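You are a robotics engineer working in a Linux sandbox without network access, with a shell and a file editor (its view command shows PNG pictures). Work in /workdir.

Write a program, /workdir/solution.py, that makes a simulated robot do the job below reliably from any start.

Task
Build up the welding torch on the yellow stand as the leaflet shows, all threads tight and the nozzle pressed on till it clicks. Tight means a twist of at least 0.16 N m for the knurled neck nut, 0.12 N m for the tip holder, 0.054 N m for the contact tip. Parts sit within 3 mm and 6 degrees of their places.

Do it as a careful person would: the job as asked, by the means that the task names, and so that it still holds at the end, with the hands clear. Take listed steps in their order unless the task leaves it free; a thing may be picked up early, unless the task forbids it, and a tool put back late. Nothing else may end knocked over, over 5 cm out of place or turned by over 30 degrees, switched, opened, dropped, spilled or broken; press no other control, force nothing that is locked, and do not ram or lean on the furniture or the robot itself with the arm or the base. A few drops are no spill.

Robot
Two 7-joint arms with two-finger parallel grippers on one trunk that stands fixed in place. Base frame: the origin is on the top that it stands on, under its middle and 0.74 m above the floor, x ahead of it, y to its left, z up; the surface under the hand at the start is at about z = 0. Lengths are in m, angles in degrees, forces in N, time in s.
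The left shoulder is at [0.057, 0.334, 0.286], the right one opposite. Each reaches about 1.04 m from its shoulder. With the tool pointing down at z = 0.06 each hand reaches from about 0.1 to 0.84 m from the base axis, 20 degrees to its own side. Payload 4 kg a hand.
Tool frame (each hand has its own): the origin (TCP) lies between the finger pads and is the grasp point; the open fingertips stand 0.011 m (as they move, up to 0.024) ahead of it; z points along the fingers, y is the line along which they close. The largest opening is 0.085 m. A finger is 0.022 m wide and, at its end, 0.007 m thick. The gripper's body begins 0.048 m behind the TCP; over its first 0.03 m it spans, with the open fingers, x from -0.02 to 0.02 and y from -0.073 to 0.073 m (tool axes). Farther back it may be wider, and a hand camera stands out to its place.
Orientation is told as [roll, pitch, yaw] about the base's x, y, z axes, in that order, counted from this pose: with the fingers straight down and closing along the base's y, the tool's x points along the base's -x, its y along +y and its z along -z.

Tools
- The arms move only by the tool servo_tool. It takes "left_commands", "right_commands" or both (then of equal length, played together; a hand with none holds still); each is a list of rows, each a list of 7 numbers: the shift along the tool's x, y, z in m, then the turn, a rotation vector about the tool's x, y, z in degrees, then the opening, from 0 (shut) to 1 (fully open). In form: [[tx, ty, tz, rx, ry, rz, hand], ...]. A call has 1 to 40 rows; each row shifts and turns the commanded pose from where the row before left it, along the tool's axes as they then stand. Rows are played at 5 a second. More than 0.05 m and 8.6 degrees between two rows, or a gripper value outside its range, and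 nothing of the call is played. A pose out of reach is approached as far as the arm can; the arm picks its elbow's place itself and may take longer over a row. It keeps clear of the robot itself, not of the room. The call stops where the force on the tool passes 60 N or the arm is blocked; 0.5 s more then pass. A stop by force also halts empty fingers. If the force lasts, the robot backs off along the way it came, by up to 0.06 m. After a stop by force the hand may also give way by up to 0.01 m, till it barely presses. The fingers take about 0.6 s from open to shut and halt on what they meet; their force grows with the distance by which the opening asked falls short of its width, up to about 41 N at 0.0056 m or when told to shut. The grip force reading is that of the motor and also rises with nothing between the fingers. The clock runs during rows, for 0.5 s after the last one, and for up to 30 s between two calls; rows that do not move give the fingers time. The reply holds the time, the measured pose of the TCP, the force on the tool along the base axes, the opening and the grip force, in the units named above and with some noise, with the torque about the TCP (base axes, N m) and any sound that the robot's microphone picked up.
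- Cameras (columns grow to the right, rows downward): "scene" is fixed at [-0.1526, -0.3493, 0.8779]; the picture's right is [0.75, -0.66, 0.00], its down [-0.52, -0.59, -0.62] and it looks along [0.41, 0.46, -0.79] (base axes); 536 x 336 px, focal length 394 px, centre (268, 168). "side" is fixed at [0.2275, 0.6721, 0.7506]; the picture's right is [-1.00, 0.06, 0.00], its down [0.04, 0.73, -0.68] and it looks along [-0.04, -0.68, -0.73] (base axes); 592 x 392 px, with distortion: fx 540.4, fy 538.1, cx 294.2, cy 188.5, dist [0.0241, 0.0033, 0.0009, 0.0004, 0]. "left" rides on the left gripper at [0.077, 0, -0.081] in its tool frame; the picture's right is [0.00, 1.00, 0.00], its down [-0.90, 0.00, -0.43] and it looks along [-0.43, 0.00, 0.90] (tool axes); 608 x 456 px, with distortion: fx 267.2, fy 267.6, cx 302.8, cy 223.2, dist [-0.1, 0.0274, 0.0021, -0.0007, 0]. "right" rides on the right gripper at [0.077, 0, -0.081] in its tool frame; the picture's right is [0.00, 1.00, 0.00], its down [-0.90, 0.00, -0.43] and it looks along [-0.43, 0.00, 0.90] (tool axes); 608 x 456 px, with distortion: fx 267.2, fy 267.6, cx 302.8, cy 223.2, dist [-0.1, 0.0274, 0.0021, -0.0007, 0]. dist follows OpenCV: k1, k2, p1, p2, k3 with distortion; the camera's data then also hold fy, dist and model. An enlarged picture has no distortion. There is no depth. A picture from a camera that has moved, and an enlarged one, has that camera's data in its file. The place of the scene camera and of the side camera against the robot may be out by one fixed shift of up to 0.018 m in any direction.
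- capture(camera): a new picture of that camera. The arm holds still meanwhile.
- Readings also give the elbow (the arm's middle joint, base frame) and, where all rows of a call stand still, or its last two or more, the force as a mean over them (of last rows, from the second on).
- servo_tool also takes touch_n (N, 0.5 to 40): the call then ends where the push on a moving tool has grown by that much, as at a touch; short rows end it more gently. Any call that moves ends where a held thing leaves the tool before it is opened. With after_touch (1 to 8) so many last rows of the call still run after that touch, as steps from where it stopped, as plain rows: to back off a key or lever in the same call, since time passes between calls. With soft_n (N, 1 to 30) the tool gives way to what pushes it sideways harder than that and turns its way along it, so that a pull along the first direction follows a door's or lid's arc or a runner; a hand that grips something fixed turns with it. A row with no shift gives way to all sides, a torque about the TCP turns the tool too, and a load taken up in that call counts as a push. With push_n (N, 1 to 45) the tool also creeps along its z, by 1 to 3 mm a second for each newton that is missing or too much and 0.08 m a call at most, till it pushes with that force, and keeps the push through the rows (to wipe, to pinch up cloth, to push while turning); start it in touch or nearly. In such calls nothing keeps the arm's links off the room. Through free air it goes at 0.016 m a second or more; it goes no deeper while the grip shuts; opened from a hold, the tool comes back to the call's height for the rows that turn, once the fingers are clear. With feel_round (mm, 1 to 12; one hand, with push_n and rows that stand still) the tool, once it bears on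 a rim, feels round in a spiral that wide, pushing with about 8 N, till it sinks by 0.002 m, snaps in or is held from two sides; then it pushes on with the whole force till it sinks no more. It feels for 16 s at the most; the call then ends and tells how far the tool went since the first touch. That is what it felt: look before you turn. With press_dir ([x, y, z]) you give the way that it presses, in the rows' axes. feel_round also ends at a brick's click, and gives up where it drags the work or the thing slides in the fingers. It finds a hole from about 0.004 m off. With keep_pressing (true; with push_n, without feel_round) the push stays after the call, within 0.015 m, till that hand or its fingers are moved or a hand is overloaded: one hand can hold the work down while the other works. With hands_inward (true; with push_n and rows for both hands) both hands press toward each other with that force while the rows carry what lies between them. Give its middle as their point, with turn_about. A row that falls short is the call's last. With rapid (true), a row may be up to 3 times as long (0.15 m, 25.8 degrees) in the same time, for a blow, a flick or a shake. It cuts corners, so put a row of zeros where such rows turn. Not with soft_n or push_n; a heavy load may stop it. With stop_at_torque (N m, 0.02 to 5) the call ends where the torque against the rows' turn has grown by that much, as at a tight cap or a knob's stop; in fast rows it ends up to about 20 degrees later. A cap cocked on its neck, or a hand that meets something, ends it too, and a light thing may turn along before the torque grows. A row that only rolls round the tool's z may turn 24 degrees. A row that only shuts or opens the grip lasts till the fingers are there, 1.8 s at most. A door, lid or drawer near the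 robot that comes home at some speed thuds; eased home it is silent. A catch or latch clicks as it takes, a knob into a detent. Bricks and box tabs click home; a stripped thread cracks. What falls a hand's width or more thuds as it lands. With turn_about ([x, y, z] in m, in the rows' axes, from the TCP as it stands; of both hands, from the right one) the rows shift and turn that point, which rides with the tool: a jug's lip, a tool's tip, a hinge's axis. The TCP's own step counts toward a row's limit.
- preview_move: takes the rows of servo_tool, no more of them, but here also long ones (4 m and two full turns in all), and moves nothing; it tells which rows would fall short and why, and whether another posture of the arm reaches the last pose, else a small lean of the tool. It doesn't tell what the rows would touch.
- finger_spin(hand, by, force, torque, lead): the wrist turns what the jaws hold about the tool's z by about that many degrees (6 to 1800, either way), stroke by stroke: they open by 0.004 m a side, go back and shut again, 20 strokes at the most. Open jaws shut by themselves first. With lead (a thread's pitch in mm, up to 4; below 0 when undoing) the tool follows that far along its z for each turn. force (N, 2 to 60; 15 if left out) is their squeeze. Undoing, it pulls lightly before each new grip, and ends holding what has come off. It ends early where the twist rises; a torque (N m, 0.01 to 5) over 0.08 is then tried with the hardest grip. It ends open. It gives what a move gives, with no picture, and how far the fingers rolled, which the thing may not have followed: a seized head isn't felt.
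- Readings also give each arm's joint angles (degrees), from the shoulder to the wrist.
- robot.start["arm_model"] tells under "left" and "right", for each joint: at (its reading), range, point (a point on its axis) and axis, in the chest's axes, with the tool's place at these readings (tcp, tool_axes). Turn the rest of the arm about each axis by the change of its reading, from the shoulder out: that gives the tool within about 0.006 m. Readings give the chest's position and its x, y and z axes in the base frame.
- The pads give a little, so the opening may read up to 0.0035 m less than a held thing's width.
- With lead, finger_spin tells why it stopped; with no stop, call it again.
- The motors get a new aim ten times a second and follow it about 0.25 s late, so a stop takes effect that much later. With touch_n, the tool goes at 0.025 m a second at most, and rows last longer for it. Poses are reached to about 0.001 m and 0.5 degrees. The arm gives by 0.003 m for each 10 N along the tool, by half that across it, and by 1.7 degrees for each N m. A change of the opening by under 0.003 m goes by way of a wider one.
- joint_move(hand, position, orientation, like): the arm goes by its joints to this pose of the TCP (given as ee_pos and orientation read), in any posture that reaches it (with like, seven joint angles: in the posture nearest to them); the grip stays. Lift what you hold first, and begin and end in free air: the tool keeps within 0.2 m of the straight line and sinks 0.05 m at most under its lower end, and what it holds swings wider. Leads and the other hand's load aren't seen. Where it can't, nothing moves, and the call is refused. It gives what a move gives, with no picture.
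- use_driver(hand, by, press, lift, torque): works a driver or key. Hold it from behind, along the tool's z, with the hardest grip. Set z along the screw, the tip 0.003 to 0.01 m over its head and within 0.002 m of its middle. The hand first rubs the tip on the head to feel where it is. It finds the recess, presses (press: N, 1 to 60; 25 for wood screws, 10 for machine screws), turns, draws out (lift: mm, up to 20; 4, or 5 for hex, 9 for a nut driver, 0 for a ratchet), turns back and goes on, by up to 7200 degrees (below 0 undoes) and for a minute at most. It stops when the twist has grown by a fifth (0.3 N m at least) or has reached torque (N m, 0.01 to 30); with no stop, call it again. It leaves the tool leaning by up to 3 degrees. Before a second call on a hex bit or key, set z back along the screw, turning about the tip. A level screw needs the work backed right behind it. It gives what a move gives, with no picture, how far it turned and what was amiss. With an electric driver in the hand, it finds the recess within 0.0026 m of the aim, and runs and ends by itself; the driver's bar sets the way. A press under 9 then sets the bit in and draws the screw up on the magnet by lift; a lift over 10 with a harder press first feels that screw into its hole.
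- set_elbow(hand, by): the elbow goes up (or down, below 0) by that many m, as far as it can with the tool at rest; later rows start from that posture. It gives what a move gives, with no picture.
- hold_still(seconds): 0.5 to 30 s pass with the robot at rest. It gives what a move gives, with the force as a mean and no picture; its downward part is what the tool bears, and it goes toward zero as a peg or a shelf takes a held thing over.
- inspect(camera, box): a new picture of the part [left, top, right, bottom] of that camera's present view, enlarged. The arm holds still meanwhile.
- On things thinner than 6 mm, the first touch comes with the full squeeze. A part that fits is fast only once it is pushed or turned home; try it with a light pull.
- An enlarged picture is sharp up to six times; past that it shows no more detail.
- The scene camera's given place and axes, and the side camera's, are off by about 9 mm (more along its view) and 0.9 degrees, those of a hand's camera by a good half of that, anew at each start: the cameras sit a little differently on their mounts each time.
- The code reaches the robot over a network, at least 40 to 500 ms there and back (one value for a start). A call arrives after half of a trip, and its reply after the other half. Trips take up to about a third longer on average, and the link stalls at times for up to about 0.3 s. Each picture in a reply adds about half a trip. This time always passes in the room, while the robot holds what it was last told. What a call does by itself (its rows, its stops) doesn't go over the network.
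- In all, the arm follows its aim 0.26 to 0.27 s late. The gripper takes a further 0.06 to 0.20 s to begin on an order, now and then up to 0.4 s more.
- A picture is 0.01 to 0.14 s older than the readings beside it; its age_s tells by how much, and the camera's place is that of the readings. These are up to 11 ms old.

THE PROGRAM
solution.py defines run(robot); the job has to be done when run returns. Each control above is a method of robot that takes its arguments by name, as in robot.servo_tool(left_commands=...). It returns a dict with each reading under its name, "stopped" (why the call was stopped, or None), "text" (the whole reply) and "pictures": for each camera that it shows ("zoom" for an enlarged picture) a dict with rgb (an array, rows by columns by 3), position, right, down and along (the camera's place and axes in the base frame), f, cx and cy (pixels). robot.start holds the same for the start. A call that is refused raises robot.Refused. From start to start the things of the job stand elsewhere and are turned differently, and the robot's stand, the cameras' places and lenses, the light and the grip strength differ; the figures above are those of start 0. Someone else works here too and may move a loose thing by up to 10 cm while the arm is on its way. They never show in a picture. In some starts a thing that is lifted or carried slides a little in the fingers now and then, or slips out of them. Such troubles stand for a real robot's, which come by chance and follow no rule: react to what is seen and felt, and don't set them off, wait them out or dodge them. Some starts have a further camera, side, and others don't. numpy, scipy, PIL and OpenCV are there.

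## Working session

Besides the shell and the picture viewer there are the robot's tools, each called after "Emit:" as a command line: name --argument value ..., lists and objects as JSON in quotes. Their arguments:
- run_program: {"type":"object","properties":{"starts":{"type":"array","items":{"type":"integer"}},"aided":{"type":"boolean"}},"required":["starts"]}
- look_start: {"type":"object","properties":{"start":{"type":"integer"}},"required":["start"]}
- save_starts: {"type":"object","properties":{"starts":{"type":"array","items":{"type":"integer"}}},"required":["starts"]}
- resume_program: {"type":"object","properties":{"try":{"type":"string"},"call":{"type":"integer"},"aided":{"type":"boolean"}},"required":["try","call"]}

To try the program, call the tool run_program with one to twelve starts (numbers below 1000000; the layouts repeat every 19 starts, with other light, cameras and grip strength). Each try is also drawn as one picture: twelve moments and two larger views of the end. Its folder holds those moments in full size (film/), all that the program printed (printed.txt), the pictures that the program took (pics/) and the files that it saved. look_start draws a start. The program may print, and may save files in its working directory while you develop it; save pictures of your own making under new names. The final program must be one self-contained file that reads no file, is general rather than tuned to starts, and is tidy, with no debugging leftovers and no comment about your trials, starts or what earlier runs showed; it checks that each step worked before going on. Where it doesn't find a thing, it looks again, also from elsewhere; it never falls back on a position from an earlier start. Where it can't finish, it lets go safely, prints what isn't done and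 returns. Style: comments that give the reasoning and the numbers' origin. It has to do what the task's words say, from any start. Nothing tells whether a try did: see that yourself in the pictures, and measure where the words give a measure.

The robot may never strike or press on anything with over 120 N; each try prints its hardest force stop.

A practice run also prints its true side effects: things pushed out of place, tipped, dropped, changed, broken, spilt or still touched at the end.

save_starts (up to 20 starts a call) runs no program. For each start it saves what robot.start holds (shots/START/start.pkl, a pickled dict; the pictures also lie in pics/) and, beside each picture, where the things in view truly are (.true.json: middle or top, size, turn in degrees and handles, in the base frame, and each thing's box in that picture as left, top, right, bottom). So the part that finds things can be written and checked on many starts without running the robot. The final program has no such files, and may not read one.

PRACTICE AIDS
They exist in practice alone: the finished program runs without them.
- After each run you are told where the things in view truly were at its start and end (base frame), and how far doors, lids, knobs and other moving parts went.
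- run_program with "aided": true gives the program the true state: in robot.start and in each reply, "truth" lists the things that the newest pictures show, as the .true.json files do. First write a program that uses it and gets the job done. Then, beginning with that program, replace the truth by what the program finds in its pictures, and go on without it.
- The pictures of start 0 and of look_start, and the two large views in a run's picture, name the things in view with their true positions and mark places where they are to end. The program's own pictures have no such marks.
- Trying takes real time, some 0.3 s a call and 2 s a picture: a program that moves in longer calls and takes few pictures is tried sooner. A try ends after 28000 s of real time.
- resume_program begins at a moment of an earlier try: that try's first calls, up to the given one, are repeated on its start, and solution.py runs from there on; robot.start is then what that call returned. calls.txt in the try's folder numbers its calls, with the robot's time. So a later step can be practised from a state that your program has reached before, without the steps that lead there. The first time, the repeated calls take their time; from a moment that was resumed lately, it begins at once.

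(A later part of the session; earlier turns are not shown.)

```bash
cd /workdir/dev; cat src/40_body* src/50_arm* src/60_bench* src/70_plan*
```

```text
# ---------------------------------------------------------------- the robot's body
# Links are those of robot.start["arm_model"]; outlines were measured in pictures of the robot.

UPPER_ARM, FOREARM, HAND = 0.4208, 0.3143, 0.3096
SHOULDERS = {"left": np.array([0.06, 0.33, 0.2858]), "right": np.array([0.06, -0.33, 0.2858])}

# A posture has the elbow straight up, which leaves six angles: azimuth, shoulder, elbow,
# forearm roll, wrist and hand roll. These bounds keep clear of the joints' ends and of the
# stretched elbow and wrist, where the robot would swing its elbow aside.
LOWEST = np.array([-140, -45, 22, -140, 14, -155])
HIGHEST = np.array([140, 110, 140, 140, 111, 155])

UPPER_ARM_SHAPE = Shape([lathe((62, -50), (62, 470), sides=12)], spacing=25)
FOREARM_SHAPE = Shape([lathe((58, -45), (50, 355), sides=12)], spacing=25)
WRIST_SHAPE = Shape([lathe((39, -105), (39, -240), sides=12), lathe((39, -240), (52, -345), sides=12),
                     slab(12, 18, -126, -84) + (-44, 0, 0),      # cable box
                     slab(24, 46, -174, -143) + (56, 0, 0)],     # the arm's own sensor head
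                    spacing=10)
CAMERA_SHAPE = Shape([np.vstack([slab(19, 22, -112, -73) + (81, 0, 0), slab(2, 15, -135, -110) + (38, 0, 0)])],
                     spacing=10)
ARM_BASE_SHAPE = Shape([lathe((56, 0), (56, 240), sides=12), lathe((66, 225), (66, 340), sides=12)], spacing=15)
POLE = Solid(Shape([lathe((52, 0), (52, 40), (40, 85), sides=12), slab(92, 30, 80, 112) + (-22, 0, 0),
                    np.vstack([ring(24, 110, 12), ring(30, 1100, 12) + (-260, 0, 0)])], spacing=15))
ARM_BASES = {name: Solid(ARM_BASE_SHAPE, Pose(at * (1, 1, 0))) for name, at in SHOULDERS.items()}
TRUNK = [POLE, *ARM_BASES.values()]


def fingertips(opening):
    """How far the fingertips stand ahead of the TCP; they swing on links of 57 mm."""
    return np.sqrt(0.0571 ** 2 - (opening / 2 - 0.0049) ** 2) - 0.0325


@cache
def gripper(opening_mm):
    """The shapes of the fingers and of their links with the palm, in the tool frame."""
    y, z = opening_mm / 2, fingertips(opening_mm * MM) / MM
    fingers = [prism(11, (y, z), (y + 7, z), (y + 7, z - 38), (y, z - 38)),
               prism(7.5, (y + 7, z - 6), (y + 13.5, z - 7), (y + 13.5, z - 38), (y + 7, z - 38))]
    links = [prism(14, (y + 2, z - 38), (y + 15, z - 38), (y + 32, z - 47), (73, -80), (70, -92), (8, -90)),
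             prism(20, (y + 2, z - 60), (y + 15, z - 60), (21, -87), (8, -87))]
    palm = prism(14, (-18, -49), (18, -49), (44, -87), (38, -105), (-38, -105), (-44, -87))
    fingers, links = ([body * (1, side, 1) for body in bodies for side in (1, -1)]
                      for bodies in (fingers, links))
    return Shape(fingers, spacing=3), Shape(links + [palm], spacing=6)


def forward(shoulder, posture):
    """The elbow's place and the tool's pose in a posture."""
    upper = Pose(shoulder).turned("z", posture[0]).turned("y", posture[1])
    fore = Pose(upper(UP * UPPER_ARM), upper.R).turned("y", posture[2])
    hand = Pose(fore(UP * FOREARM), fore.R).turned("z", posture[3]).turned("y", posture[4])
    return fore.p, Pose(hand(UP * HAND), hand.R).turned("z", posture[5] + 180)


def inverse(shoulder, tool):
    """The posture that puts the tool there (bounds aside), or None if it is too far."""
    wrist = tool(-UP * HAND) - shoulder
    bend = (wrist @ wrist - UPPER_ARM ** 2 - FOREARM ** 2) / (2 * UPPER_ARM * FOREARM)
    if abs(bend) >= 1:
        return None
    elbow = np.arccos(bend)
    raised = np.arctan2(FOREARM * np.sin(elbow), UPPER_ARM + FOREARM * bend)
    arm = [heading(wrist), slope(wrist) - np.degrees(raised), np.degrees(elbow)]
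    R = (turn("z", arm[0]) @ turn("y", arm[1] + arm[2])).T @ tool.R
    return np.array(arm + [heading(R[:, 2]), slope(R[:, 2]), heading(R[2] * (1, -1, 0))])


def link(shape, start, end):
    return Solid(shape, Pose(start).turned("z", heading(end - start)).turned("y", slope(end - start)))


def limbs(shoulder, elbow, tool, opening):
    """The solids of an arm: fingers, links, wrist, camera, forearm and upper arm."""
    shapes = (*gripper(round(opening / MM)), WRIST_SHAPE, CAMERA_SHAPE)
    return [Solid(shape, tool) for shape in shapes] + [
        link(FOREARM_SHAPE, elbow, tool(-UP * HAND)), link(UPPER_ARM_SHAPE, shoulder, elbow)]



# ---------------------------------------------------------------- the arms

WIDEST = 0.085
# Lengths of a row. A stop takes effect 0.26 s late and the arm gives 1 mm for 2 N, so a touch
# comes out about 13 N harder than asked when wary, and 4 N harder when feeling.
BRISK, WARY, FEELING = 0.035, 0.005, 0.0015
ROW_TURN = 8.4
DRAWN_IN = [-10, 85, 0, 85]     # from shoulder to wrist: the hand is 0.5 m high, near its base


class HandCamera(Camera):
    def __init__(self, robot, arm):
        super().__init__(robot, arm.name)
        self.arm, self.on_tool = arm, arm.tool.inv() @ self.first.told

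    def told(self):
        return self.arm.tool @ self.on_tool


class Arm:
    """An arm's readings and moves; load is the solid that it holds, in the tool frame."""

    def __init__(self, robot, name):
        self.robot, self.name, self.shoulder = robot, name, SHOULDERS[name]
        self.side = 1 if name == "right" else -1
        # The lookout has its camera high over the bench; it waits there or farther aside.
        self.lookout = self.aside = np.r_[8 * self.side, DRAWN_IN, 0]
        self.opening, self.load = WIDEST, None
        self.read(robot.start)
        self.camera = HandCamera(robot, self)

    def read(self, reply):
        def own(key):
            return np.array(reply[f"{self.name}_{key}"])

        turned = Rotation.from_euler("xyz", own("orientation"), degrees=True).as_matrix()
        self.tool = Pose(own("ee_pos"), turned @ FINGERS_DOWN)
        self.elbow, self.width, self.heard = own("elbow"), float(own("width")), reply.get("heard")
        return reply["stopped"]

    @property
    def solids(self):
        return limbs(self.shoulder, self.elbow, self.tool, self.width)

    def is_at(self, pose, distance=0.005, degrees=3):
        way = self.tool.inv() @ pose
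        return norm(way.p) < distance and norm(rotvec(way.R)) < np.radians(degrees)

    def follow(self, poses, step=BRISK, opening=None, **stops):
        """Sets the fingers if asked, then goes through the poses; tells if a stop ended that.

        The rows count from the measured pose, so each move mends the error of the one before.
        """
        ways = [] if opening is None else [Pose()]
        self.opening = self.opening if opening is None else opening
        for a, b in itertools.pairwise([self.tool, *poses]):
            count = int(max(norm(b.p - a.p) / step, np.degrees(norm(rotvec(a.R.T @ b.R))) / ROW_TURN))
            stations = [a.toward(b, share) for share in np.linspace(0, 1, count + 2)]
            ways += [c.inv() @ d for c, d in itertools.pairwise(stations)]
        ways.append(Pose())   # lets the arm settle
        rows = [np.r_[way.p, np.degrees(rotvec(way.R)), self.opening / WIDEST].tolist() for way in ways]
        for first in range(0, len(rows), 40):
            commands = {f"{self.name}_commands": rows[first:first + 40]}
            stopped = self.read(self.robot.servo_tool(**commands, **stops))
            if self.load and self.width < 3 * MM:
                self.load = None
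                raise Trouble("it slipped out of the fingers")
            if stopped and not stops:
                raise Trouble(f"the {self.name} arm was stopped: {stopped}")
            if stopped:
                return True
        return False

    def go(self, poses, step=BRISK, opening=None, **stops):
        """Like follow, but the tool has to get there."""
        if self.follow(poses, step, opening, **stops):
            raise Trouble(f"the {self.name} hand touched something on its way")
        if not self.is_at(poses[-1]):
            raise Trouble(f"the {self.name} hand fell short of its aim")

    def set_fingers(self, opening):
        self.follow([], opening=opening)

    def rise(self, height):
        """Straight up, slowly while the fingers are among things."""
        self.follow([self.tool.moved(UP * height * share ** 2) for share in np.linspace(0.15, 1, 7)])

    def mind_elbow(self):
        """Raises the elbow again where it has drifted aside, since all plans have it up."""
        posture = inverse(self.shoulder, self.tool)
        if posture is not None and norm(self.elbow - forward(self.shoulder, posture)[0]) > 0.08:
            self.read(self.robot.set_elbow(hand=self.name, by=0.3))

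    def is_in(self, posture):
        return self.is_at(forward(self.shoulder, posture)[1])

    def assume(self, posture):
        """Goes to a posture in free air by the joints, which ends any winding of the arm."""
        tool = forward(self.shoulder, posture)[1]
        joints = np.insert(posture * [self.side, 1, 1, -self.side, 1, -self.side], 2, 0)
        orientation = Rotation.from_matrix(tool.R @ FINGERS_DOWN).as_euler("xyz", degrees=True)
        for _ in range(3):
            try:
                self.read(self.robot.joint_move(hand=self.name, position=tool.p.tolist(),
                                                orientation=orientation.tolist(), like=joints.tolist()))
            except self.robot.Refused:
                self.read(self.robot.set_elbow(hand=self.name, by=0.3))
            if self.is_at(tool):
                return
        raise Trouble(f"the {self.name} arm cannot be drawn in")


# ---------------------------------------------------------------- finding things

BORNE_OUT = 0.55    # the support above which a fit is believed
NEAR = 0.015        # how far from its known place a thing may show before it counts as moved


class Bench:
    """What is known of the bench and the things on it, and the looking that keeps it true."""

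    def __init__(self, robot, arms):
        self.arms = arms
        self.fixed = [Camera(robot, name) for name in ("scene", "side") if name in robot.start["pictures"]]
        self.cameras = [arm.camera for arm in arms] + self.fixed
        self.stand, self.leaflet, self.block = make_stand(), make_leaflet(), make_block()
        self.parts = make_parts()
        self.outline = np.zeros((0, 2), np.float32)   # of the bench top, as far as it was seen

    def solids(self, but=None):
        """Everything but the arms."""
        things = [self.stand, self.leaflet, self.block, *self.parts]
        return TRUNK + [thing.solid for thing in things if thing.pose and thing is not but]

    def wall(self):
        """The wall rises from the edge of the bench that the stand's side pipe points to."""
        edge = ((self.outline - self.stand.pose.p[:2]) @ self.stand.pose.R[:2, 1]).max()
        return Solid(WALL_SHAPE, self.stand.pose @ Pose((0, edge, 0)))

    def inland(self, point):
        """How far inside the bench's edges the point lies."""
        return cv2.pointPolygonTest(self.outline, point[:2].tolist(), True)

    def ground(self, points):
        """The points let down on the bench, or on the plate or the block under them."""
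        points = points * (1, 1, 0)
        for thing in (self.stand, self.block):
            if thing.pose:
                points[thing.solid.distance(points + UP * MM) < 0, 2] = thing.shape.bodies[0][:, 2].max()
        return points

    def on_torch(self, height):
        return self.stand.pose.moved(UP * height)

    def torch(self):
        """The stand and the parts that are on it."""
        return [self.stand] + [part for part in self.parts if part.pose
                               and norm((part.pose.p - self.stand.pose.p)[:2]) < 0.012]

    def screens(self, camera, thing):
        """What may hide the thing from the camera."""
        arms = [solid for arm in self.arms for solid in arm.solids]
        eye = camera.told().p
        return self.solids(but=thing) + [solid for solid in arms if solid.distance(eye) > 0.01]

    def overlook(self, camera):
        """A whole picture; the large green areas in it add to the known bench top."""
        view = camera.capture()
        green = view.coloured(GREEN) & ~view.outline(self.screens(camera, None))
        green = cv2.morphologyEx(np.uint8(green), cv2.MORPH_OPEN, np.ones((7, 7)))
        for contour in cv2.findContours(green, cv2.RETR_EXTERNAL, cv2.CHAIN_APPROX_SIMPLE)[0]:
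            if cv2.contourArea(contour) > 0.03 * green.size:
                corners = np.vstack([self.outline, view.on_level(contour, 0)[:, :2]])
                self.outline = cv2.convexHull(np.float32(corners))[:, 0]
        return view

    def look(self, camera, thing, point, doubt):
        """An enlarged picture of the thing, whose middle is within doubt of the point; or None."""
        box = camera.window(point, thing.shape.radius + doubt)
        if box is None:
            return None
        view = camera.zoom(box)
        view.screens = [solid for solid in self.screens(camera, thing) if view.outline([solid]).any()]
        return view

    def recognise(self, view, thing, point, doubt):
        """The thing's pose, if the view shows it resting within doubt of the point."""
        if view is None:
            return None
        offsets, groups = point * (1, 1, 0) + lattice(doubt, thing.grain), [thing.rests]
        if isinstance(thing, Part):
            offsets, groups = self.ground(offsets), groups + thing.falls
        fits = [fit([view], thing, pose) for poses in groups if poses
                for pose in sweep(view, thing, poses, offsets)[:2]]
        best = max(fits, key=lambda found: found.merit)
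        return best.pose if best.merit > BORNE_OUT else None

    def spot(self, camera, thing, point, doubt):
        """Looks for the thing near the point, and notes its pose if it is there."""
        pose = self.recognise(self.look(camera, thing, point, doubt), thing, point, doubt)
        if pose and thing is self.block:
            # The block's holes are 14 mm deep and take the neck's plug lengthwise.
            self.parts[0].rests = [Pose(-UP * 0.014, pose.R)]
        thing.pose = pose or thing.pose
        return pose is not None

    def find(self, thing, views):
        """Looks for the thing wherever these whole pictures show a patch of its colour."""
        thing.pose, leads = None, []
        for view in views:
            view.screens = self.screens(view.camera, thing)
            leads += [(rank, view.camera, point, thing.shape.radius + 0.008)
                      for rank, point in view.patches(thing) if self.inland(point) > -0.02]
            if thing is self.parts[0] and self.block.pose:
                holes = self.block.pose([[-0.03, 0, 0.065], [0.03, 0, 0.065]])
                leads += [(0, view.camera, hole, NEAR) for hole in holes[view.shows(holes)]]
        leads.sort(key=lambda lead: lead[0])
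        return any(self.spot(camera, thing, *place) for _, camera, *place in leads[:10])

    def refind(self, thing, views):
        """Like find, but what is not found is still kept clear of where it was."""
        before = thing.pose
        if not self.find(thing, views):
            thing.pose = before

    def watchers(self, thing, pose):
        """The cameras that would see the thing at that pose, the best placed first."""
        def merit(camera):
            eye, middle = camera.told().p, pose(thing.shape.middle)
            points = pose(thing.shape.edges(pose.inv()(eye))[0])
            share = unscreened(points, eye, self.screens(camera, thing)).mean()
            return (share - 0.25) / norm(eye - middle) if camera.window(middle, 0) else 0

        merits = {camera: merit(camera) for camera in self.cameras}
        return sorted((camera for camera in merits if merits[camera] > 0), key=merits.get, reverse=True)

    def measure(self, part, poses, offsets, play, axes=np.eye(3)):
        """Fits a part that is off the ground; that takes two cameras, as one cannot tell depth."""
        middle, doubt = poses[0](part.shape.middle), norm(offsets, axis=1).max()
        views = [self.look(camera, part, middle, doubt) for camera in self.watchers(part, poses[0])[:2]]
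        if not views:
            return None
        guesses = poses[:1] + sweep(views[0], part, poses, offsets)[:2]
        best = max((fit(views, part, pose, play, axes) for pose in guesses), key=lambda found: found.merit)
        return best.pose if best.merit > BORNE_OUT else None

    def measure_held(self, arm, part):
        """Between the pads a part can slide along the tool's x and z, and pivot about its y."""
        middle = Pose(arm.tool(arm.load.pose(part.shape.middle)), arm.tool.R)
        inner = middle.inv() @ arm.tool @ arm.load.pose
        poses = [middle.turned("y", pivot) @ inner for pivot in sorted(range(-30, 31, 5), key=abs)]
        offsets = lattice(0.01, part.grain, arm.tool.R[:, 0], arm.tool.axis)
        pose = self.measure(part, poses, offsets, (3, 0.3, 3, 0.3, 8, 0.3), arm.tool.R)
        if pose:
            arm.load = Solid(part.shape, arm.tool.inv() @ pose)
        return pose is not None

    def measure_on_torch(self, part, pose):
        """Looks for the part at that pose on the torch, or caught somewhat higher."""
        offsets = np.outer(np.arange(-0.006, 0.03, MM), UP)
        return self.measure(part, [pose], offsets, (1, 1, 5, 1, 1, 5))


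# ---------------------------------------------------------------- planning

# The gaps that fingers, links, wrist, camera, forearm, upper arm and load need, and those that
# leave no doubt. They grow with how loosely the place of each is known.
NEEDED = np.array([1.2, 4, 5, 5, 15, 15, 0]) * MM
WANTED = np.array([4.5, 20, 20, 20, 50, 50, 5]) * MM
ON_THE_WAY = 0.02   # added for brisk moves, which cut corners
GAPE = 0.01         # how much wider than a part the fingers open


def cheapest(trials):
    """The least cost and its trial's result. A trial is a generator that yields its costs.

    Only the trial that is cheapest so far, or nearly, is carried on, so most are hardly begun.
    """
    heap = [(0, number, trial) for number, trial in enumerate(trials)]
    while heap:
        cost, number, trial = heapq.heappop(heap)
        try:
            cost += next(trial)
            while heap and cost < heap[0][0] * 1.2:
                cost += next(trial)
        except StopIteration as end:
            return cost, end.value
        if cost < np.inf:
            heapq.heappush(heap, (cost, number, trial))
    return np.inf, None


@cache
def grips(part):
    """The ways to hold the part across its y axis, as costs and tool poses in its frame."""
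    tip, palm, found = fingertips(part.width), gripper(round(part.width / MM))[1], []
    pad = np.array([(x, 0, z) for x in (-0.011, 0.011) for z in (tip - 0.038, tip)])
    axis = np.outer(np.arange(*part.band, 0.25 * MM), UP)
    for lean, above, beyond in itertools.product(range(-130, 131, 10), (0, 2, 5, 9, 16, 24, 36, 48),
                                                 (3.5, 7, 11, 14, 17)):
        # The pad ends so many mm above the band's lower end, and so many beyond the part's axis.
        R = FINGERS_DOWN @ turn("y", lean)
        ahead, corners = 1 if lean <= 0 else -1, pad @ R.T
        grip = Pose([ahead * (beyond * MM - (ahead * corners[:, 0]).max()), 0,
                     part.band[0] + above * MM - corners[:, 2].min()], R)
        # The pad has to bear on a good length of the part even if the hand is 2 mm off.
        lines = grip.inv()(axis + np.array([[[-2 * MM, 0, 0]], [[2 * MM, 0, 0]]]))
        borne = np.all((lines > pad[0]) & (lines < pad[-1]) | [False, True, False], axis=2)
        length = borne.sum(axis=1).min() * 0.25 * MM
        if length >= 3 * MM and (gap := Solid(palm, grip).gap(Solid(part.shape), 0.02)) > 0.005:
            off_centre = abs(lines[borne][:, 0].mean()) / 0.011
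            found.append(((lean / 30) ** 2 + np.log(min(part.band[1] - part.band[0], 0.04) / length)
                          + 0.5 * off_centre + 0.01 * above + 0.02 / gap - 0.7, grip))
    return found


class Room:
    """The room that one arm has while the other waits aside."""

    def __init__(self, arm, bench):
        other = next(each for each in bench.arms if each is not arm)
        waiting = limbs(other.shoulder, *forward(other.shoulder, other.aside), other.opening)
        self.arm, self.obstacles = arm, bench.solids() + waiting + [bench.wall()]
        self.lows, self.highs = np.array([(solid.low, solid.high) for solid in self.obstacles]).swapaxes(0, 1)
        self.own_base = np.array([solid is ARM_BASES[arm.name] for solid in self.obstacles])
        # Till some part is found, the hand keeps above the tallest: the neck in its block.
        self.floor = 0 if any(part.pose for part in bench.parts) else 0.125
        self.now = inverse(arm.shoulder, arm.tool)

    def posture(self, tool):
        posture = inverse(self.arm.shoulder, tool)
        if posture is not None and np.all((posture > LOWEST) & (posture < HIGHEST)):
            return posture
        return None

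    def strain(self, posture, opening, load=None, spare=0):
        """0 for an easy posture, about 1 for each limit that it comes near, infinite past one."""
        if posture is None:
            return np.inf
        slack = np.minimum(posture - LOWEST, HIGHEST - posture)
        cost = np.sum(np.clip(1 - slack / 12, 0, 1) ** 2)
        elbow, tool = forward(self.arm.shoulder, posture)
        solids = limbs(self.arm.shoulder, elbow, tool, opening)
        if load:
            solids.append(Solid(load.shape, tool @ load.pose))
        for solid, needed, wanted in zip(solids, NEEDED + spare, WANTED + spare):
            gap = min(wanted, solid.pose(solid.shape.corners)[:, 2].min() - self.floor)
            near = np.all((self.lows < solid.high + gap) & (self.highs > solid.low - gap), axis=1)
            if solid.shape is UPPER_ARM_SHAPE:
                near &= ~self.own_base
            for index in np.flatnonzero(near):
                gap = solid.gap(self.obstacles[index], gap) if gap >= needed else gap
            if gap < needed:
                return np.inf
            cost += ((wanted - gap) / (wanted - needed)) ** 2
        return cost

    def visit(self, tool, opening, lift):
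        """A trial of coming straight down to that pose from lift above it."""
        posture = self.posture(tool)
        yield np.inf if posture is None else 0.05 + norm(posture - self.now) / 600
        yield self.strain(posture, opening)
        heights = np.arange(lift, 0, -0.012)
        for height in heights:
            yield self.strain(self.posture(tool.moved(UP * height)), opening) / len(heights)
        return tool

    def stations(self, a, b, pace=1):
        """Postures from a to b, a row apart."""
        start, end = (forward(self.arm.shoulder, posture)[1] for posture in (a, b))
        count = int(max(norm(end.p - start.p) / (0.8 * BRISK), norm(b - a) / 7) / pace)
        return np.linspace(a, b, count + 2)[1:]

    def is_free(self, a, b, spare):
        return all(self.strain(posture, self.arm.opening, self.arm.load, spare) < np.inf
                   for posture in self.stations(a, b))

    def headroom(self, tool):
        """How far the arm reaches straight up from that pose."""
        heights = np.arange(0, 0.3, 0.02)
        return next((h for h in heights if self.posture(tool.moved(UP * (h + 0.02))) is None), 0.3)

    def ladder(self, tool):
        """Ever freer postures over that pose: straight up as far as it goes, then drawn in."""
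        rungs = [inverse(self.arm.shoulder, tool)]
        for height in np.arange(0.04, 0.33, 0.04):
            posture = self.posture(tool.moved(UP * height))
            if posture is None or not self.is_free(rungs[-1], posture, 0):
                break
            rungs.append(posture)
        drawn_in = np.r_[rungs[-1][0], DRAWN_IN, rungs[-1][5]]
        for posture in np.linspace(rungs[-1], drawn_in, 5)[1:]:
            if not self.is_free(rungs[-1], posture, ON_THE_WAY / 4):
                break
            rungs.append(posture)
        return rungs

    def route(self, tool):
        """The poses on the way to that one: up one ladder, across by the joints, down another."""
        up, down = self.ladder(self.arm.tool), self.ladder(tool)
        for spare, pace in ((ON_THE_WAY, 1), (ON_THE_WAY / 3, 0.5), (0, 0.3)):
            starts, ends = ([k for k, rung in enumerate(rungs) if self.is_free(rung, rung, spare)]
                            for rungs in (up, down))
            for i, j in sorted(itertools.product(starts, ends), key=sum):
                if self.is_free(up[i], down[j], spare):
                    # Each corner is named twice, for a pause that keeps it from being cut.
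                    corners = up[:i + 1] + [up[i], down[j]] + down[j::-1]
                    return [forward(self.arm.shoulder, posture)[1] for a, b in itertools.pairwise(corners)
                            for posture in self.stations(a, b, pace)]
        raise Trouble(f"there is no free way for the {self.arm.name} arm")

    def viewpoint(self, point, distance, bearing, slant):
        """A pose whose camera looks at the point, from about that bearing and slant; or None."""
        sight = self.arm.camera.on_tool

        def trial(turned, slanted):
            yield 0.1 + (abs(turned) + abs(slanted)) / 60
            R = turn("z", bearing + turned) @ FINGERS_DOWN @ turn("y", slope(sight.axis) - slant - slanted)
            tool = Pose(point - R @ sight(UP * distance), R)
            yield self.strain(self.posture(tool), self.arm.opening, spare=ON_THE_WAY)
            return tool

        return cheapest(itertools.starmap(trial, itertools.product(range(-30, 31, 15), range(-30, 31, 10))))[1]


def clearance(part):
    """How far over its place on the ground a part, or the hand that comes for it, is clear."""
    return part.shape.high[2] + 0.025


def plan_pick(rooms, part, place, shunned):
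    """The arm and tool pose to take the part so that it can be put at the place; or None."""
    opening = part.width + GAPE
    level = heading(part.pose.R[2].round(3))   # at this roll the fingers close level

    @cache
    def putting(room, grip, roll):
        return cheapest(room.visit(pose.turned("z", roll) @ grip, opening, place.lift)
                        for pose in place.poses)[0]

    def rolled(room, grip, roll):
        tool = part.pose.turned("z", roll) @ grip
        yield 0.01 + 3 * sum(norm(rotvec(tool.R.T @ R)) < 0.5 for arm, R in shunned if arm is room.arm)
        yield 3 if part.flats and abs(wrap(roll - 30, 60)) > 5 else 0
        yield from room.visit(tool, opening, clearance(part))
        yield putting(room, grip, roll) if part.keyed else 0
        return room.arm, tool

    def trial(room, cost, grip):
        yield cost
        cost, choice = cheapest(rolled(room, grip, level + roll) for roll in range(0, 360, 15))
        yield cost
        yield 0 if part.keyed else putting(room, grip, 0)
        return choice

    return cheapest(trial(room, *grip) for room in rooms for grip in grips(part))[1]


def plan_strokes(rooms, part, lift):
    """The arm, the tool pose at which a stroke begins, and the arc that it can turn clockwise."""
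    opening = part.width + GAPE
    stride = 4 if part.flats else 1   # strokes go in steps of 15 degrees, or from flat to flat

    def trial(room, cost, grip):
        yield cost + 1
        tools = [part.pose.turned("z", 30 - 15 * step) @ grip for step in range(24)]
        postures = [room.posture(tool) for tool in tools] * 2
        strains = [room.strain(posture, opening) for posture in postures[:24]] * 2

        def stroke(first, steps):
            span = slice(first, first + steps + 1)
            yield 20 / steps - 0.9 + max(strains[span])
            # Where a joint has to turn much faster than the tool, the elbow swings aside.
            yield np.inf if np.abs(np.diff(postures[span], axis=0)).max() > 24 else 0
            yield from (0 if each < np.inf else each for each in room.visit(tools[first], opening, lift))
            return room.arm, tools[first], 15 * steps

        cost, choice = cheapest(itertools.starmap(stroke, itertools.product(
            range(0, 24, stride), range(8 if part.flats else 3, 21, stride))))
        yield cost
        return choice

    return cheapest(trial(room, *grip) for room in rooms for grip in grips(part))[1]
```

```bash
cd /workdir/dev; cat src/80_job*; cat wrap.py; cat mk.sh mkdev.sh ed.py
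```

```text
# ---------------------------------------------------------------- the job

ATTEMPTS = 6        # for each part
# The fits forgive about 1 mm, so a part that catches is tried again at offsets that far apart.
PECKS = [np.vstack([[0, 0, 0], ring(1.0, 0, 6)]) * MM,
         np.vstack([[0, 0, 0], ring(0.9, 0, 5), ring(1.8, 0, 10)]) * MM]


@dataclass
class Place:
    """Where a part can be put."""

    poses: list     # those that it may have there
    lift: float     # from how far above it comes straight down
    slack: float    # how far short of it the part may be let go


class Job:
    def __init__(self, robot):
        self.robot = robot
        self.arms = [Arm(robot, "left"), Arm(robot, "right")]
        self.bench = Bench(robot, self.arms)
        self.undone = list(self.bench.parts)
        # The arms and tool axes with which the present part was last tried, and went wrong.
        self.tried, self.shunned = [], []

    def build(self):
        self.survey()
        for part in self.bench.parts:
            self.mount(part)
            self.undone.remove(part)
            print(f"The {part.name} is on.")

    # ------------------------------------------------------------ getting about

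    def rooms(self):
        return [Room(arm, self.bench) for arm in self.arms]

    def park(self, but=None):
        for arm in self.arms:
            if arm is not but and not arm.is_in(arm.aside):
                if not arm.is_in(arm.lookout):
                    arm.mind_elbow()
                    arm.follow(Room(arm, self.bench).route(forward(arm.shoulder, arm.aside)[1]))
                arm.assume(arm.aside)

    def overlook(self):
        """Whole pictures from all cameras, with the arms at their lookouts."""
        for arm in self.arms:
            arm.assume(arm.lookout)
        return [self.bench.overlook(camera) for camera in self.bench.cameras]

    def travel(self, arm, tool):
        if arm.is_at(tool, 0.02, 20):
            arm.go([tool], WARY)
            return
        self.park(but=arm)
        arm.mind_elbow()
        arm.go(Room(arm, self.bench).route(tool))
        arm.mind_elbow()

    # ------------------------------------------------------------ looking

    def survey(self):
        bench = self.bench
        for arm in self.arms:
            # Up and inward first: a move by the joints may sink 0.05 m, and the leaflet is 0.265 m high.
            inward = unit((arm.shoulder - arm.tool.p) * (1, 1, 0))
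            arm.follow([arm.tool.moved((UP + inward) * max(0.0, 0.4 - arm.tool.p[2]))])
        for azimuth in (8, 25):
            for arm in self.arms:
                arm.lookout[0] = azimuth * arm.side
            views = self.overlook()
            if bench.find(bench.leaflet, views) and bench.find(bench.stand, views):
                break
        else:
            raise Trouble("the stand and the leaflet are not both to be seen")
        # Only its side pipe tells the stand's back, which is toward the leaflet, from its front.
        if bench.stand.pose.inv()(bench.leaflet.middle)[1] < 0:
            bench.stand.pose = bench.stand.pose.turned("z", 180)
        for arm in self.arms:
            outward = np.r_[-60 * arm.side, DRAWN_IN, 0]
            if Room(arm, bench).is_free(arm.lookout, outward, ON_THE_WAY):
                arm.aside = outward
        self.calibrate()
        views = self.overlook()
        bench.refind(bench.leaflet, views)
        # Large things come first, so that no piece of one is taken for a small one.
        loose = sorted([bench.block, *bench.parts], key=lambda thing: -thing.shape.radius)
        for thing in loose:
            bench.find(thing, views)
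        for thing in loose:
            if not thing.pose:
                self.search(thing, bench.stand.pose.p)

    def calibrate(self):
        """Fits the stand's place and the cameras' mounts to pictures from all round it."""
        bench, stand = self.bench, self.bench.stand

        def sightings(camera):
            view = bench.look(camera, stand, stand.middle, 0.01)
            if view:
                found = fit([view], stand, sweep(view, stand, [stand.pose], lattice(0.04, stand.grain))[0])
                if found.merit > BORNE_OUT:
                    return {view: found.pose}
            return {}

        seen = sightings(self.arms[0].camera) | sightings(self.arms[1].camera)
        for arm in self.arms:
            room = Room(arm, bench)
            tools = [room.viewpoint(stand.middle, distance, bearing, slant) for distance, bearing, slant
                     in ((0.24, 0, 20), (0.28, 90, 45), (0.24, 180, 20), (0.28, 270, 45))]
            for tool in sorted(filter(None, tools), key=lambda tool: room.posture(tool)[5]):
                self.travel(arm, tool)
                seen |= sightings(arm.camera)
            self.park()
        found = fit(list(seen), stand, stand.pose, cameras=bench.cameras[:2], seen_at=list(seen.values()))
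        if len(seen) < 4 or found.merit < BORNE_OUT:
            raise Trouble("the pictures of the stand do not agree")
        stand.pose = found.pose
        for camera in bench.fixed:
            for view, pose in sightings(camera).items():
                fit([view], stand, stand.pose, play=np.zeros(6), cameras=[camera], seen_at=[pose])

    def search(self, thing, lost_at):
        """Looks for the thing from ever more places, beginning near where it was lost."""
        bench = self.bench
        for views in self.prospects(lost_at):
            if thing is bench.parts[0] and bench.block.pose:
                bench.refind(bench.block, views)
            if bench.find(thing, views):
                return True
            # Before the stand or the block, its colour is masked out with theirs.
            for cover in (bench.stand, bench.block):
                if cover.pose and isinstance(thing, Part) and any(
                        bench.spot(view.camera, thing, cover.pose(UP * 0.02), 0.08) for view in views[:2]):
                    return True
        return False

    def prospects(self, near):
        """Whole pictures: as the arms stand, from the lookouts, then from all over the bench."""
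        bench = self.bench
        if not all(arm.is_in(arm.lookout) for arm in self.arms):
            yield [bench.overlook(camera) for camera in bench.cameras]
            self.park()
        yield self.overlook()
        points = [point for point in near * (1, 1, 0) + lattice(0.9, 0.3) if bench.inland(point) > 0]
        for point in sorted(points, key=lambda point: norm(point - near)):
            for arm in self.arms:
                tool = Room(arm, bench).viewpoint(point, 0.45, heading(arm.shoulder - point), 10)
                if tool:
                    self.travel(arm, tool)
                    yield [bench.overlook(arm.camera)]

    def look_round(self, arm, part):
        """Measures the part and its neighbours from close by; somebody may have moved them."""
        bench, middle = self.bench, part.middle
        for thing in (bench.block, *self.undone):
            if (thing.pose and thing is not part and thing.solid.distance(middle) < 0.1
                    and arm.camera in bench.watchers(thing, thing.pose)
                    and not bench.spot(arm.camera, thing, thing.middle, NEAR)):
                bench.refind(thing, [bench.overlook(arm.camera)])
        if not (bench.spot(arm.camera, part, middle, NEAR) or self.search(part, middle)):
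            raise Trouble("it is nowhere to be seen")

    # ------------------------------------------------------------ taking and putting

    def mount(self, part):
        """Brings the part to the torch and makes it fast; after a mishap it begins again."""
        self.shunned, lost_at = [], self.bench.stand.pose.p
        for _ in range(ATTEMPTS):
            if not (part.pose or self.search(part, lost_at)):
                raise Trouble(f"the {part.name} is nowhere to be seen")
            try:
                if not self.is_on(part):
                    self.move(part)
                if self.is_on(part):
                    self.fasten(part)
                    return
            except Trouble as trouble:
                print(f"The {part.name}: {trouble}.")
                self.tried, self.shunned = [], self.shunned + self.tried
                lost_at = min((arm.tool.p for arm in self.arms), key=lambda p: p[2])
                self.let_go(part)
                self.find_on_torch(part)
        raise Trouble(f"the {part.name} is not on after {ATTEMPTS} attempts")

    def torch_place(self, part):
        top = max(thing.solid.high[2] for thing in self.bench.torch() if thing is not part)
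        poses = [self.bench.on_torch(part.rest).turned("z", yaw)
                 for yaw in range(0, 360, 180 if part.keyed else 15)]
        return Place(poses, top - part.rest + 0.028, min(2.5 * MM, (part.rim - part.rest) / 2))

    def bench_place(self, part, tilt):
        """Free spots in easy reach, where the part can stand or lie while the grip is changed."""
        solids = self.bench.solids(but=part)

        def freedom(point):
            room = min(self.bench.inland(point), *(solid.distance(point + UP * 0.005) for solid in solids))
            return min(room, 0.12) - 0.1 * norm(point - (0.45, 0, 0))

        spots = sorted(lattice(0.35, 0.07) + (0.45, 0, 0), key=freedom)[-3:]
        rests = tipped(part.shape, tilt)[::2]
        return Place([rest.moved(spot) for spot in spots for rest in rests], clearance(part), 0.01)

    def is_on(self, part):
        return (part in self.bench.torch() and slope(part.pose.axis) < 6
                and part.seat - 0.003 < part.pose.p[2] < part.rest + 0.003)

    def find_on_torch(self, part):
        """A part that left the fingers over the torch may well have stayed on it."""
        was_there = part in self.bench.torch()
        if was_there or not part.pose:
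            pose = part.pose if was_there else self.bench.on_torch(part.rest)
            part.pose = self.bench.measure_on_torch(part, pose)
            if not part.pose:
                self.park()
                part.pose = self.bench.measure_on_torch(part, pose)

    def move(self, part):
        """Takes the part to the torch or, if no grip allows that, to where one will."""
        torch = self.torch_place(part)
        places = [torch, self.bench_place(part, 0), self.bench_place(part, part.tilts[0])]
        arm, tool, place = self.approach(part, places)
        self.take(arm, part, tool)
        if place is torch:
            self.set_on(arm, part, torch)
        else:
            self.set_down(arm, part, [place])

    def approach(self, part, places):
        """Brings a hand over the part, for a grip that suits the first possible of the places."""
        for _ in range(5):
            rooms = self.rooms()
            for place in places:
                if choice := plan_pick(rooms, part, place, self.shunned):
                    break
            else:
                raise Trouble("no hand can get at it")
            arm, tool = choice
            self.tried = [(arm, tool.R)]
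            self.travel(arm, tool.moved(UP * clearance(part)))
            if part in self.bench.torch():
                return arm, tool, place
            grip = part.pose.inv() @ tool
            self.look_round(arm, part)
            # The same grip will do if the part has proved to be about where it was thought.
            alike = range(0, 360, 180 if part.keyed else 60 if part.flats else 1)
            tool = max((part.pose.turned("z", roll) @ grip for roll in alike),
                       key=lambda each: np.sum(each.R * arm.tool.R))
            way_down = Room(arm, self.bench).visit(tool, part.width + GAPE, clearance(part))
            if arm.is_at(tool.moved(UP * clearance(part)), 0.02, 30) and cheapest([way_down])[1]:
                return arm, tool, place
        raise Trouble("it does not stay where it was seen")

    def take(self, arm, part, tool):
        arm.go([tool.moved(UP * clearance(part)), tool.moved(UP * 3 * MM)], WARY,
               opening=part.width + GAPE, touch_n=4)
        arm.go([tool], FEELING, touch_n=4)
        arm.set_fingers(0)
        if abs(arm.width - part.width) > 3.5 * MM:
            raise Trouble(f"the fingers closed to {arm.width / MM:.0f} mm, which is not its width")
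        # Closing has centred it between the pads.
        held = arm.tool.inv() @ part.pose
        arm.load = Solid(part.shape, held.moved(held(part.shape.middle) * (0, -1, 0)))
        lift = self.torch_place(part).lift if part in self.bench.torch() else clearance(part)
        part.pose = None
        arm.rise(lift)

    def carry(self, arm, part, place):
        """Carries the part to above the place; gives the pose that it will have there, or None."""
        room, grip = Room(arm, self.bench), arm.load.pose.inv()
        roll = 0 if part.keyed else 90 - heading(grip.R[:, 1])
        for short in (0, place.slack):
            tools = [(pose.turned("z", roll) @ grip).moved(UP * short) for pose in place.poses]
            tool = cheapest(room.visit(tool, part.width + GAPE, place.lift) for tool in tools)[1]
            if tool:
                self.travel(arm, tool.moved(UP * place.lift))
                return (tool @ arm.load.pose).moved(-UP * short)
        return None

    def aim(self, arm, part, place):
        """Carries the part there and measures it in the fingers, in which it may have slid."""
        if not self.carry(arm, part, place):
            return None
        self.bench.measure_held(arm, part)
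        return self.carry(arm, part, place)

    def release(self, arm, part, lift):
        part.pose, arm.load = arm.tool @ arm.load.pose, None
        arm.set_fingers(part.width + GAPE)
        arm.rise(lift)

    def set_down(self, arm, part, places):
        for place in places:
            if goal := self.aim(arm, part, place):
                tool = goal @ arm.load.pose.inv()
                if not arm.follow([tool.moved(UP * place.slack)], WARY, touch_n=4):
                    arm.follow([tool.moved(-UP * 3 * MM)], FEELING, touch_n=2.5)
                self.release(arm, part, place.lift)
                return
        raise Trouble(f"there is no place to set the {part.name} down")

    def set_on(self, arm, part, torch):
        for pecks in PECKS:
            goal = self.aim(arm, part, torch)
            if not goal:
                raise Trouble("it has slid too far in the fingers")
            start = arm.tool.p[2]
            if self.feel_down(arm, part, goal, torch.slack, pecks):
                self.release(arm, part, torch.lift)
                self.find_on_torch(part)
                if not self.is_on(part):
                    raise Trouble("it did not stay in its place")
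                return
            arm.rise(start - arm.tool.p[2])
        raise Trouble("it catches on its way down")

    @staticmethod
    def feel_down(arm, part, goal, slack, pecks):
        """Lowers the part by touch; where it catches, it is lifted and tried a little aside."""
        def tool_for(shift, foot):
            return goal.moved(shift + UP * (foot - goal.p[2])) @ arm.load.pose.inv()

        foot, shifts = part.rim + 3 * MM, list(pecks)
        if arm.follow([tool_for(0, foot + 5 * MM)], WARY, touch_n=3):
            return False
        while shifts:
            shift, caught = shifts.pop(0), foot
            above = tool_for(shift, caught + 2.5 * MM)
            arm.follow([arm.tool.moved(UP * (above.p[2] - arm.tool.p[2])), above], FEELING)
            arm.follow([tool_for(shift, part.rest - 2 * MM)], FEELING, touch_n=2.5)
            foot = arm.tool(arm.load.pose.p)[2]
            if foot < part.rest + slack:
                return True
            if foot < caught - 5 * MM:   # past one narrow place, and caught at the next
                shifts = list(shift + pecks[1:])
        return False

    def let_go(self, part):
        """Gets the hands empty and clear, wherever a mishap has left them."""
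        for arm in self.arms:
            if not arm.load and arm.opening == 0:
                arm.set_fingers(max(arm.width, part.width) + GAPE)
            rungs = Room(arm, self.bench).headroom(arm.tool)
            arm.rise(min(rungs, max(0.0, 0.3 - arm.tool.p[2])))
            if arm.load:
                self.set_down(arm, part, [self.bench_place(part, tilt) for tilt in (0, *part.tilts)])

    # ------------------------------------------------------------ making fast

    def fasten(self, part):
        """Screws or presses the part home, and checks in pictures that it has got there."""
        if part.pitch or part.snaps:
            height = min(part.pose.p[2], part.rest)
            part.pose = Pose(self.bench.on_torch(height).p).turned("z", heading(part.pose.R[:, 0]))
            if part.pitch:
                self.screw(part)
            else:
                self.press(part)
            self.find_on_torch(part)
        if not self.is_on(part) or abs(part.pose.p[2] - part.seat) > 2 * MM:
            raise Trouble("it is not down on its seat")

    def screw(self, part):
        """Turns the part clockwise, stroke by stroke, till it resists twice in the same place."""
        lift = self.torch_place(part).lift + part.shape.high[2]
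        choice = plan_strokes(self.rooms(), part, lift)
        if not choice:
            raise Trouble("no hand has room to turn it")
        arm, first, arc = choice
        axis, gape = Pose(part.pose.p), part.width + GAPE
        thread = (part.pose.p[2] - part.seat) / part.pitch * 360
        turned = along = stops = 0

        def tools(angles, advance):
            """The tool's poses at those angles along the arc; advance 1 follows the thread."""
            sunk = np.minimum(turned + advance * (angles - along), thread) * part.pitch / 360
            return [axis.moved(-UP * depth).turned("z", -a) @ axis.inv() @ first
                    for a, depth in zip(angles, sunk)]

        self.travel(arm, first.moved(UP * lift))
        arm.go([first.moved(UP * 3 * MM)], WARY, opening=gape, touch_n=4)
        while stops < 2:
            if turned > (part.rest - part.seat) / part.pitch * 360 + 1000:
                raise Trouble("it turns without coming tight")
            back = along if arc - along > 30 else along % 60 * part.flats
            arm.go(tools(np.r_[np.arange(along, back, -8), back], 0))
            along = back
            arm.mind_elbow()
            arm.go(tools(np.array([along]), 0))
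            # The seat is hard and a stop comes late, so the last half turn is done slowly.
            slow_from = np.clip(along + thread - 180 - turned, along, along if stops else arc)
            angles = np.r_[np.arange(along, slow_from, 8), np.arange(slow_from, arc, 2.5), arc]
            # A fifth more than the task asks covers the friction of the free thread.
            stopped = arm.follow(tools(angles, 1), opening=0, stop_at_torque=1.2 * part.torque)
            if abs(arm.width - part.width) > 3.5 * MM:
                raise Trouble("it is no longer between the fingers")
            gain = (heading(first.R[:, 1]) - heading(arm.tool.R[:, 1]) - along + 20) % 360 - 20
            turned, along = turned + gain, along + gain
            stops = stopped * (stops + 1 if gain < 20 else 1)
            arm.set_fingers(gape)
        part.pose = Pose(self.bench.on_torch(part.seat).p, part.pose.R).turned("z", -along)
        arm.go(tools(np.r_[np.arange(along, 0, -8), 0], 0))
        arm.rise(lift)

    def press(self, part):
        """Presses on the part's rim with the fingertips; it clicks home at about 11 N."""
        opening, lift = 0.01, 0.03
        top = part.pose.moved(UP * (part.shape.high[2] + fingertips(opening) + 0.006))

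        def trial(room, yaw):
            tool = yield from room.visit(top.turned("z", yaw) @ Pose(R=FINGERS_DOWN), opening, lift)
            return room.arm, tool

        choice = cheapest(trial(room, yaw) for room in self.rooms() for yaw in range(0, 360, 15))[1]
        if not choice:
            raise Trouble("no hand has room to press it")
        arm, tool = choice
        self.travel(arm, tool.moved(UP * lift))
        arm.go([tool], WARY, opening=opening, touch_n=4)
        arm.follow([tool.moved(-UP * 0.028)], FEELING, touch_n=18)
        clicked = arm.heard
        arm.rise(lift + 0.02)
        arm.set_fingers(WIDEST)
        if not clicked and part.pose.p[2] > part.seat + 1.5 * MM:
            raise Trouble("it did not click")


def run(robot):
    job = Job(robot)
    try:
        job.build()
        job.park()
        print("The torch is built up.")
    except (Trouble, robot.Refused) as trouble:
        print(f"Giving up: {trouble}.")
        print("Not done:", ", ".join(part.name for part in job.undone) or "clearing the hands")


# ======== DEV WRAPPER (not part of the final program)
import pickle as _pk, time as _tm, traceback as _tb
np.set_printoptions(precision=4,suppress=True,linewidth=170)
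_TRUTH={}; _LOG=[]; _T=[0]
class _Rec:
    def __init__(s,robot):
        s.robot=robot; s.start=robot.start; s.Refused=robot.Refused; s.note('start',{},robot.start)
    def note(s,name,k,r):
        for t in r.get('truth',[]): _TRUTH[t['name']]=t
        _T[0]=r.get('time',_T[0])
        r=dict(r); r['pictures']={c:{**p,'rgb':cv2.imencode('.png',np.ascontiguousarray(p['rgb']))[1]} for c,p in r.get('pictures',{}).items()}
        _LOG.append((name,k,r))
    def __getattr__(s,name):
        def call(**k):
            try: r=getattr(s.robot,name)(**k)
            except s.robot.Refused as e:
                print('   REFUSED',name,e); _LOG.append((name,k,str(e))); raise
            s.note(name,k,r)
            extra=[l[:130] for l in r['text'].split('\n') if not l.startswith(('left_','right_','chest','time')) and 'joints allow' not in l]
            if name not in('capture','inspect') and (extra or name=='set_elbow'):
                h=k.get('hand') or ('left' if 'left_commands' in k else 'right')
                print(f'   #{len(_LOG)-1} t{_T[0]:.0f}',name[:5],h[0],r[h+'_ee_pos'],'F',r[h+'_wrist_force'],'T',r[h+'_torque'],'w',r[h+'_width'],' '.join(extra).replace('the force on the tool changed by as much as was asked','TOUCH')[:110])
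            return r
        return call
_fit=fit; _FITS=[]
def fit(views,thing,*a,**k):
    f=_fit(views,thing,*a,**k); _FITS.append(f); f.views=views; return f
def _trace(cls,name):
    old=getattr(cls,name)
    def new(self,*a,**k):
        del _FITS[:]; t=_tm.process_time(); r=old(self,*a,**k); thing=next(x for x in a if isinstance(x,Thing))
        fs=sorted(_FITS,key=lambda f:-f.merit); tr=_TRUTH.get(thing.name)
        if fs:
            f=fs[0]; m=f.pose(thing.shape.middle); alt=[g.merit for g in fs if abs(slope(g.pose.axis)-slope(f.pose.axis))>30]
            print(f' #{len(_LOG)-1} t{_T[0]:.0f} {name[:4]} {thing.name.split()[-1]}','+'.join(v.camera.name[:2] for v in f.views),'OK' if r else 'NO',f's{f.support:.2f} sh{f.share:.2f} c{f.tint:.2f} alt{max(alt,default=0):.2f}',m,f'tilt{slope(f.pose.axis):.1f}',
                  f"err {np.round((m-tr['centre'])*1e3,1)} T{tr['tilt']}" if tr else '',f'{_tm.process_time()-t:.1f}s')
            _HOOK(name,thing,f,r)
        return r
    setattr(cls,name,new)
_HOOK=lambda *a:None
_trace(Bench,'recognise'); _trace(Bench,'measure')
def _lean(part,tool):
    g=part.pose.inv()@tool; return round(np.degrees(np.arctan2(g.R[2,0],-g.R[2,2])))
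_pp,_ps=plan_pick,plan_strokes
def plan_pick(rooms,part,*a):
    c=_pp(rooms,part,*a); print('PLAN',part.name,f'{c[0].name} lean {_lean(part,c[1])} {c[1].p} q {inverse(c[0].shoulder,c[1]).round()}' if c else 'NONE'); return c
def plan_strokes(rooms,part,*a):
    c=_ps(rooms,part,*a); print('STROKES',f'{c[0].name} lean {_lean(part,c[1])} z {c[1].p[2]:.4f} arc {c[2]}' if c else 'NONE'); return c
_cal=Job.calibrate
def _cal2(self):
    _cal(self); print('CAL',self.bench.stand.pose.p,round(heading(self.bench.stand.pose.R[:,0]),2),*[f'\n    {c.name} {np.round(c.mount.p*1e3,1)} {np.round(np.degrees(rotvec(c.mount.R)),2)}' for c in self.bench.cameras])
Job.calibrate=_cal2
_run=run
def run(robot):
    t=_tm.time()
    try: _run(_Rec(robot))
    except Exception: _tb.print_exc(file=__import__('sys').stdout)
    finally:
        _pk.dump(_LOG,open('rec.pkl','wb')); print(f'real {_tm.time()-t:.0f} cpu {_tm.process_time():.0f} sim {_T[0]} calls {len(_LOG)}')
#!/bin/bash
cat /workdir/dev/src/*.py > /workdir/dev/sol.py
#!/bin/bash
cd /workdir/dev; ./mk.sh; cat sol.py wrap.py $@ > ../solution.py; mkdir -p vers; cp ../solution.py vers/$(date +%d_%H%M%S).py
import glob
def sub(a,b,n=1):
    fs=[f for f in sorted(glob.glob('/workdir/dev/src/*.py')) if a in open(f).read()]
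    assert len(fs)==1,(fs,a); s=open(fs[0]).read(); assert s.count(a)==n,(s.count(a),a); open(fs[0],'w').write(s.replace(a,b))
```

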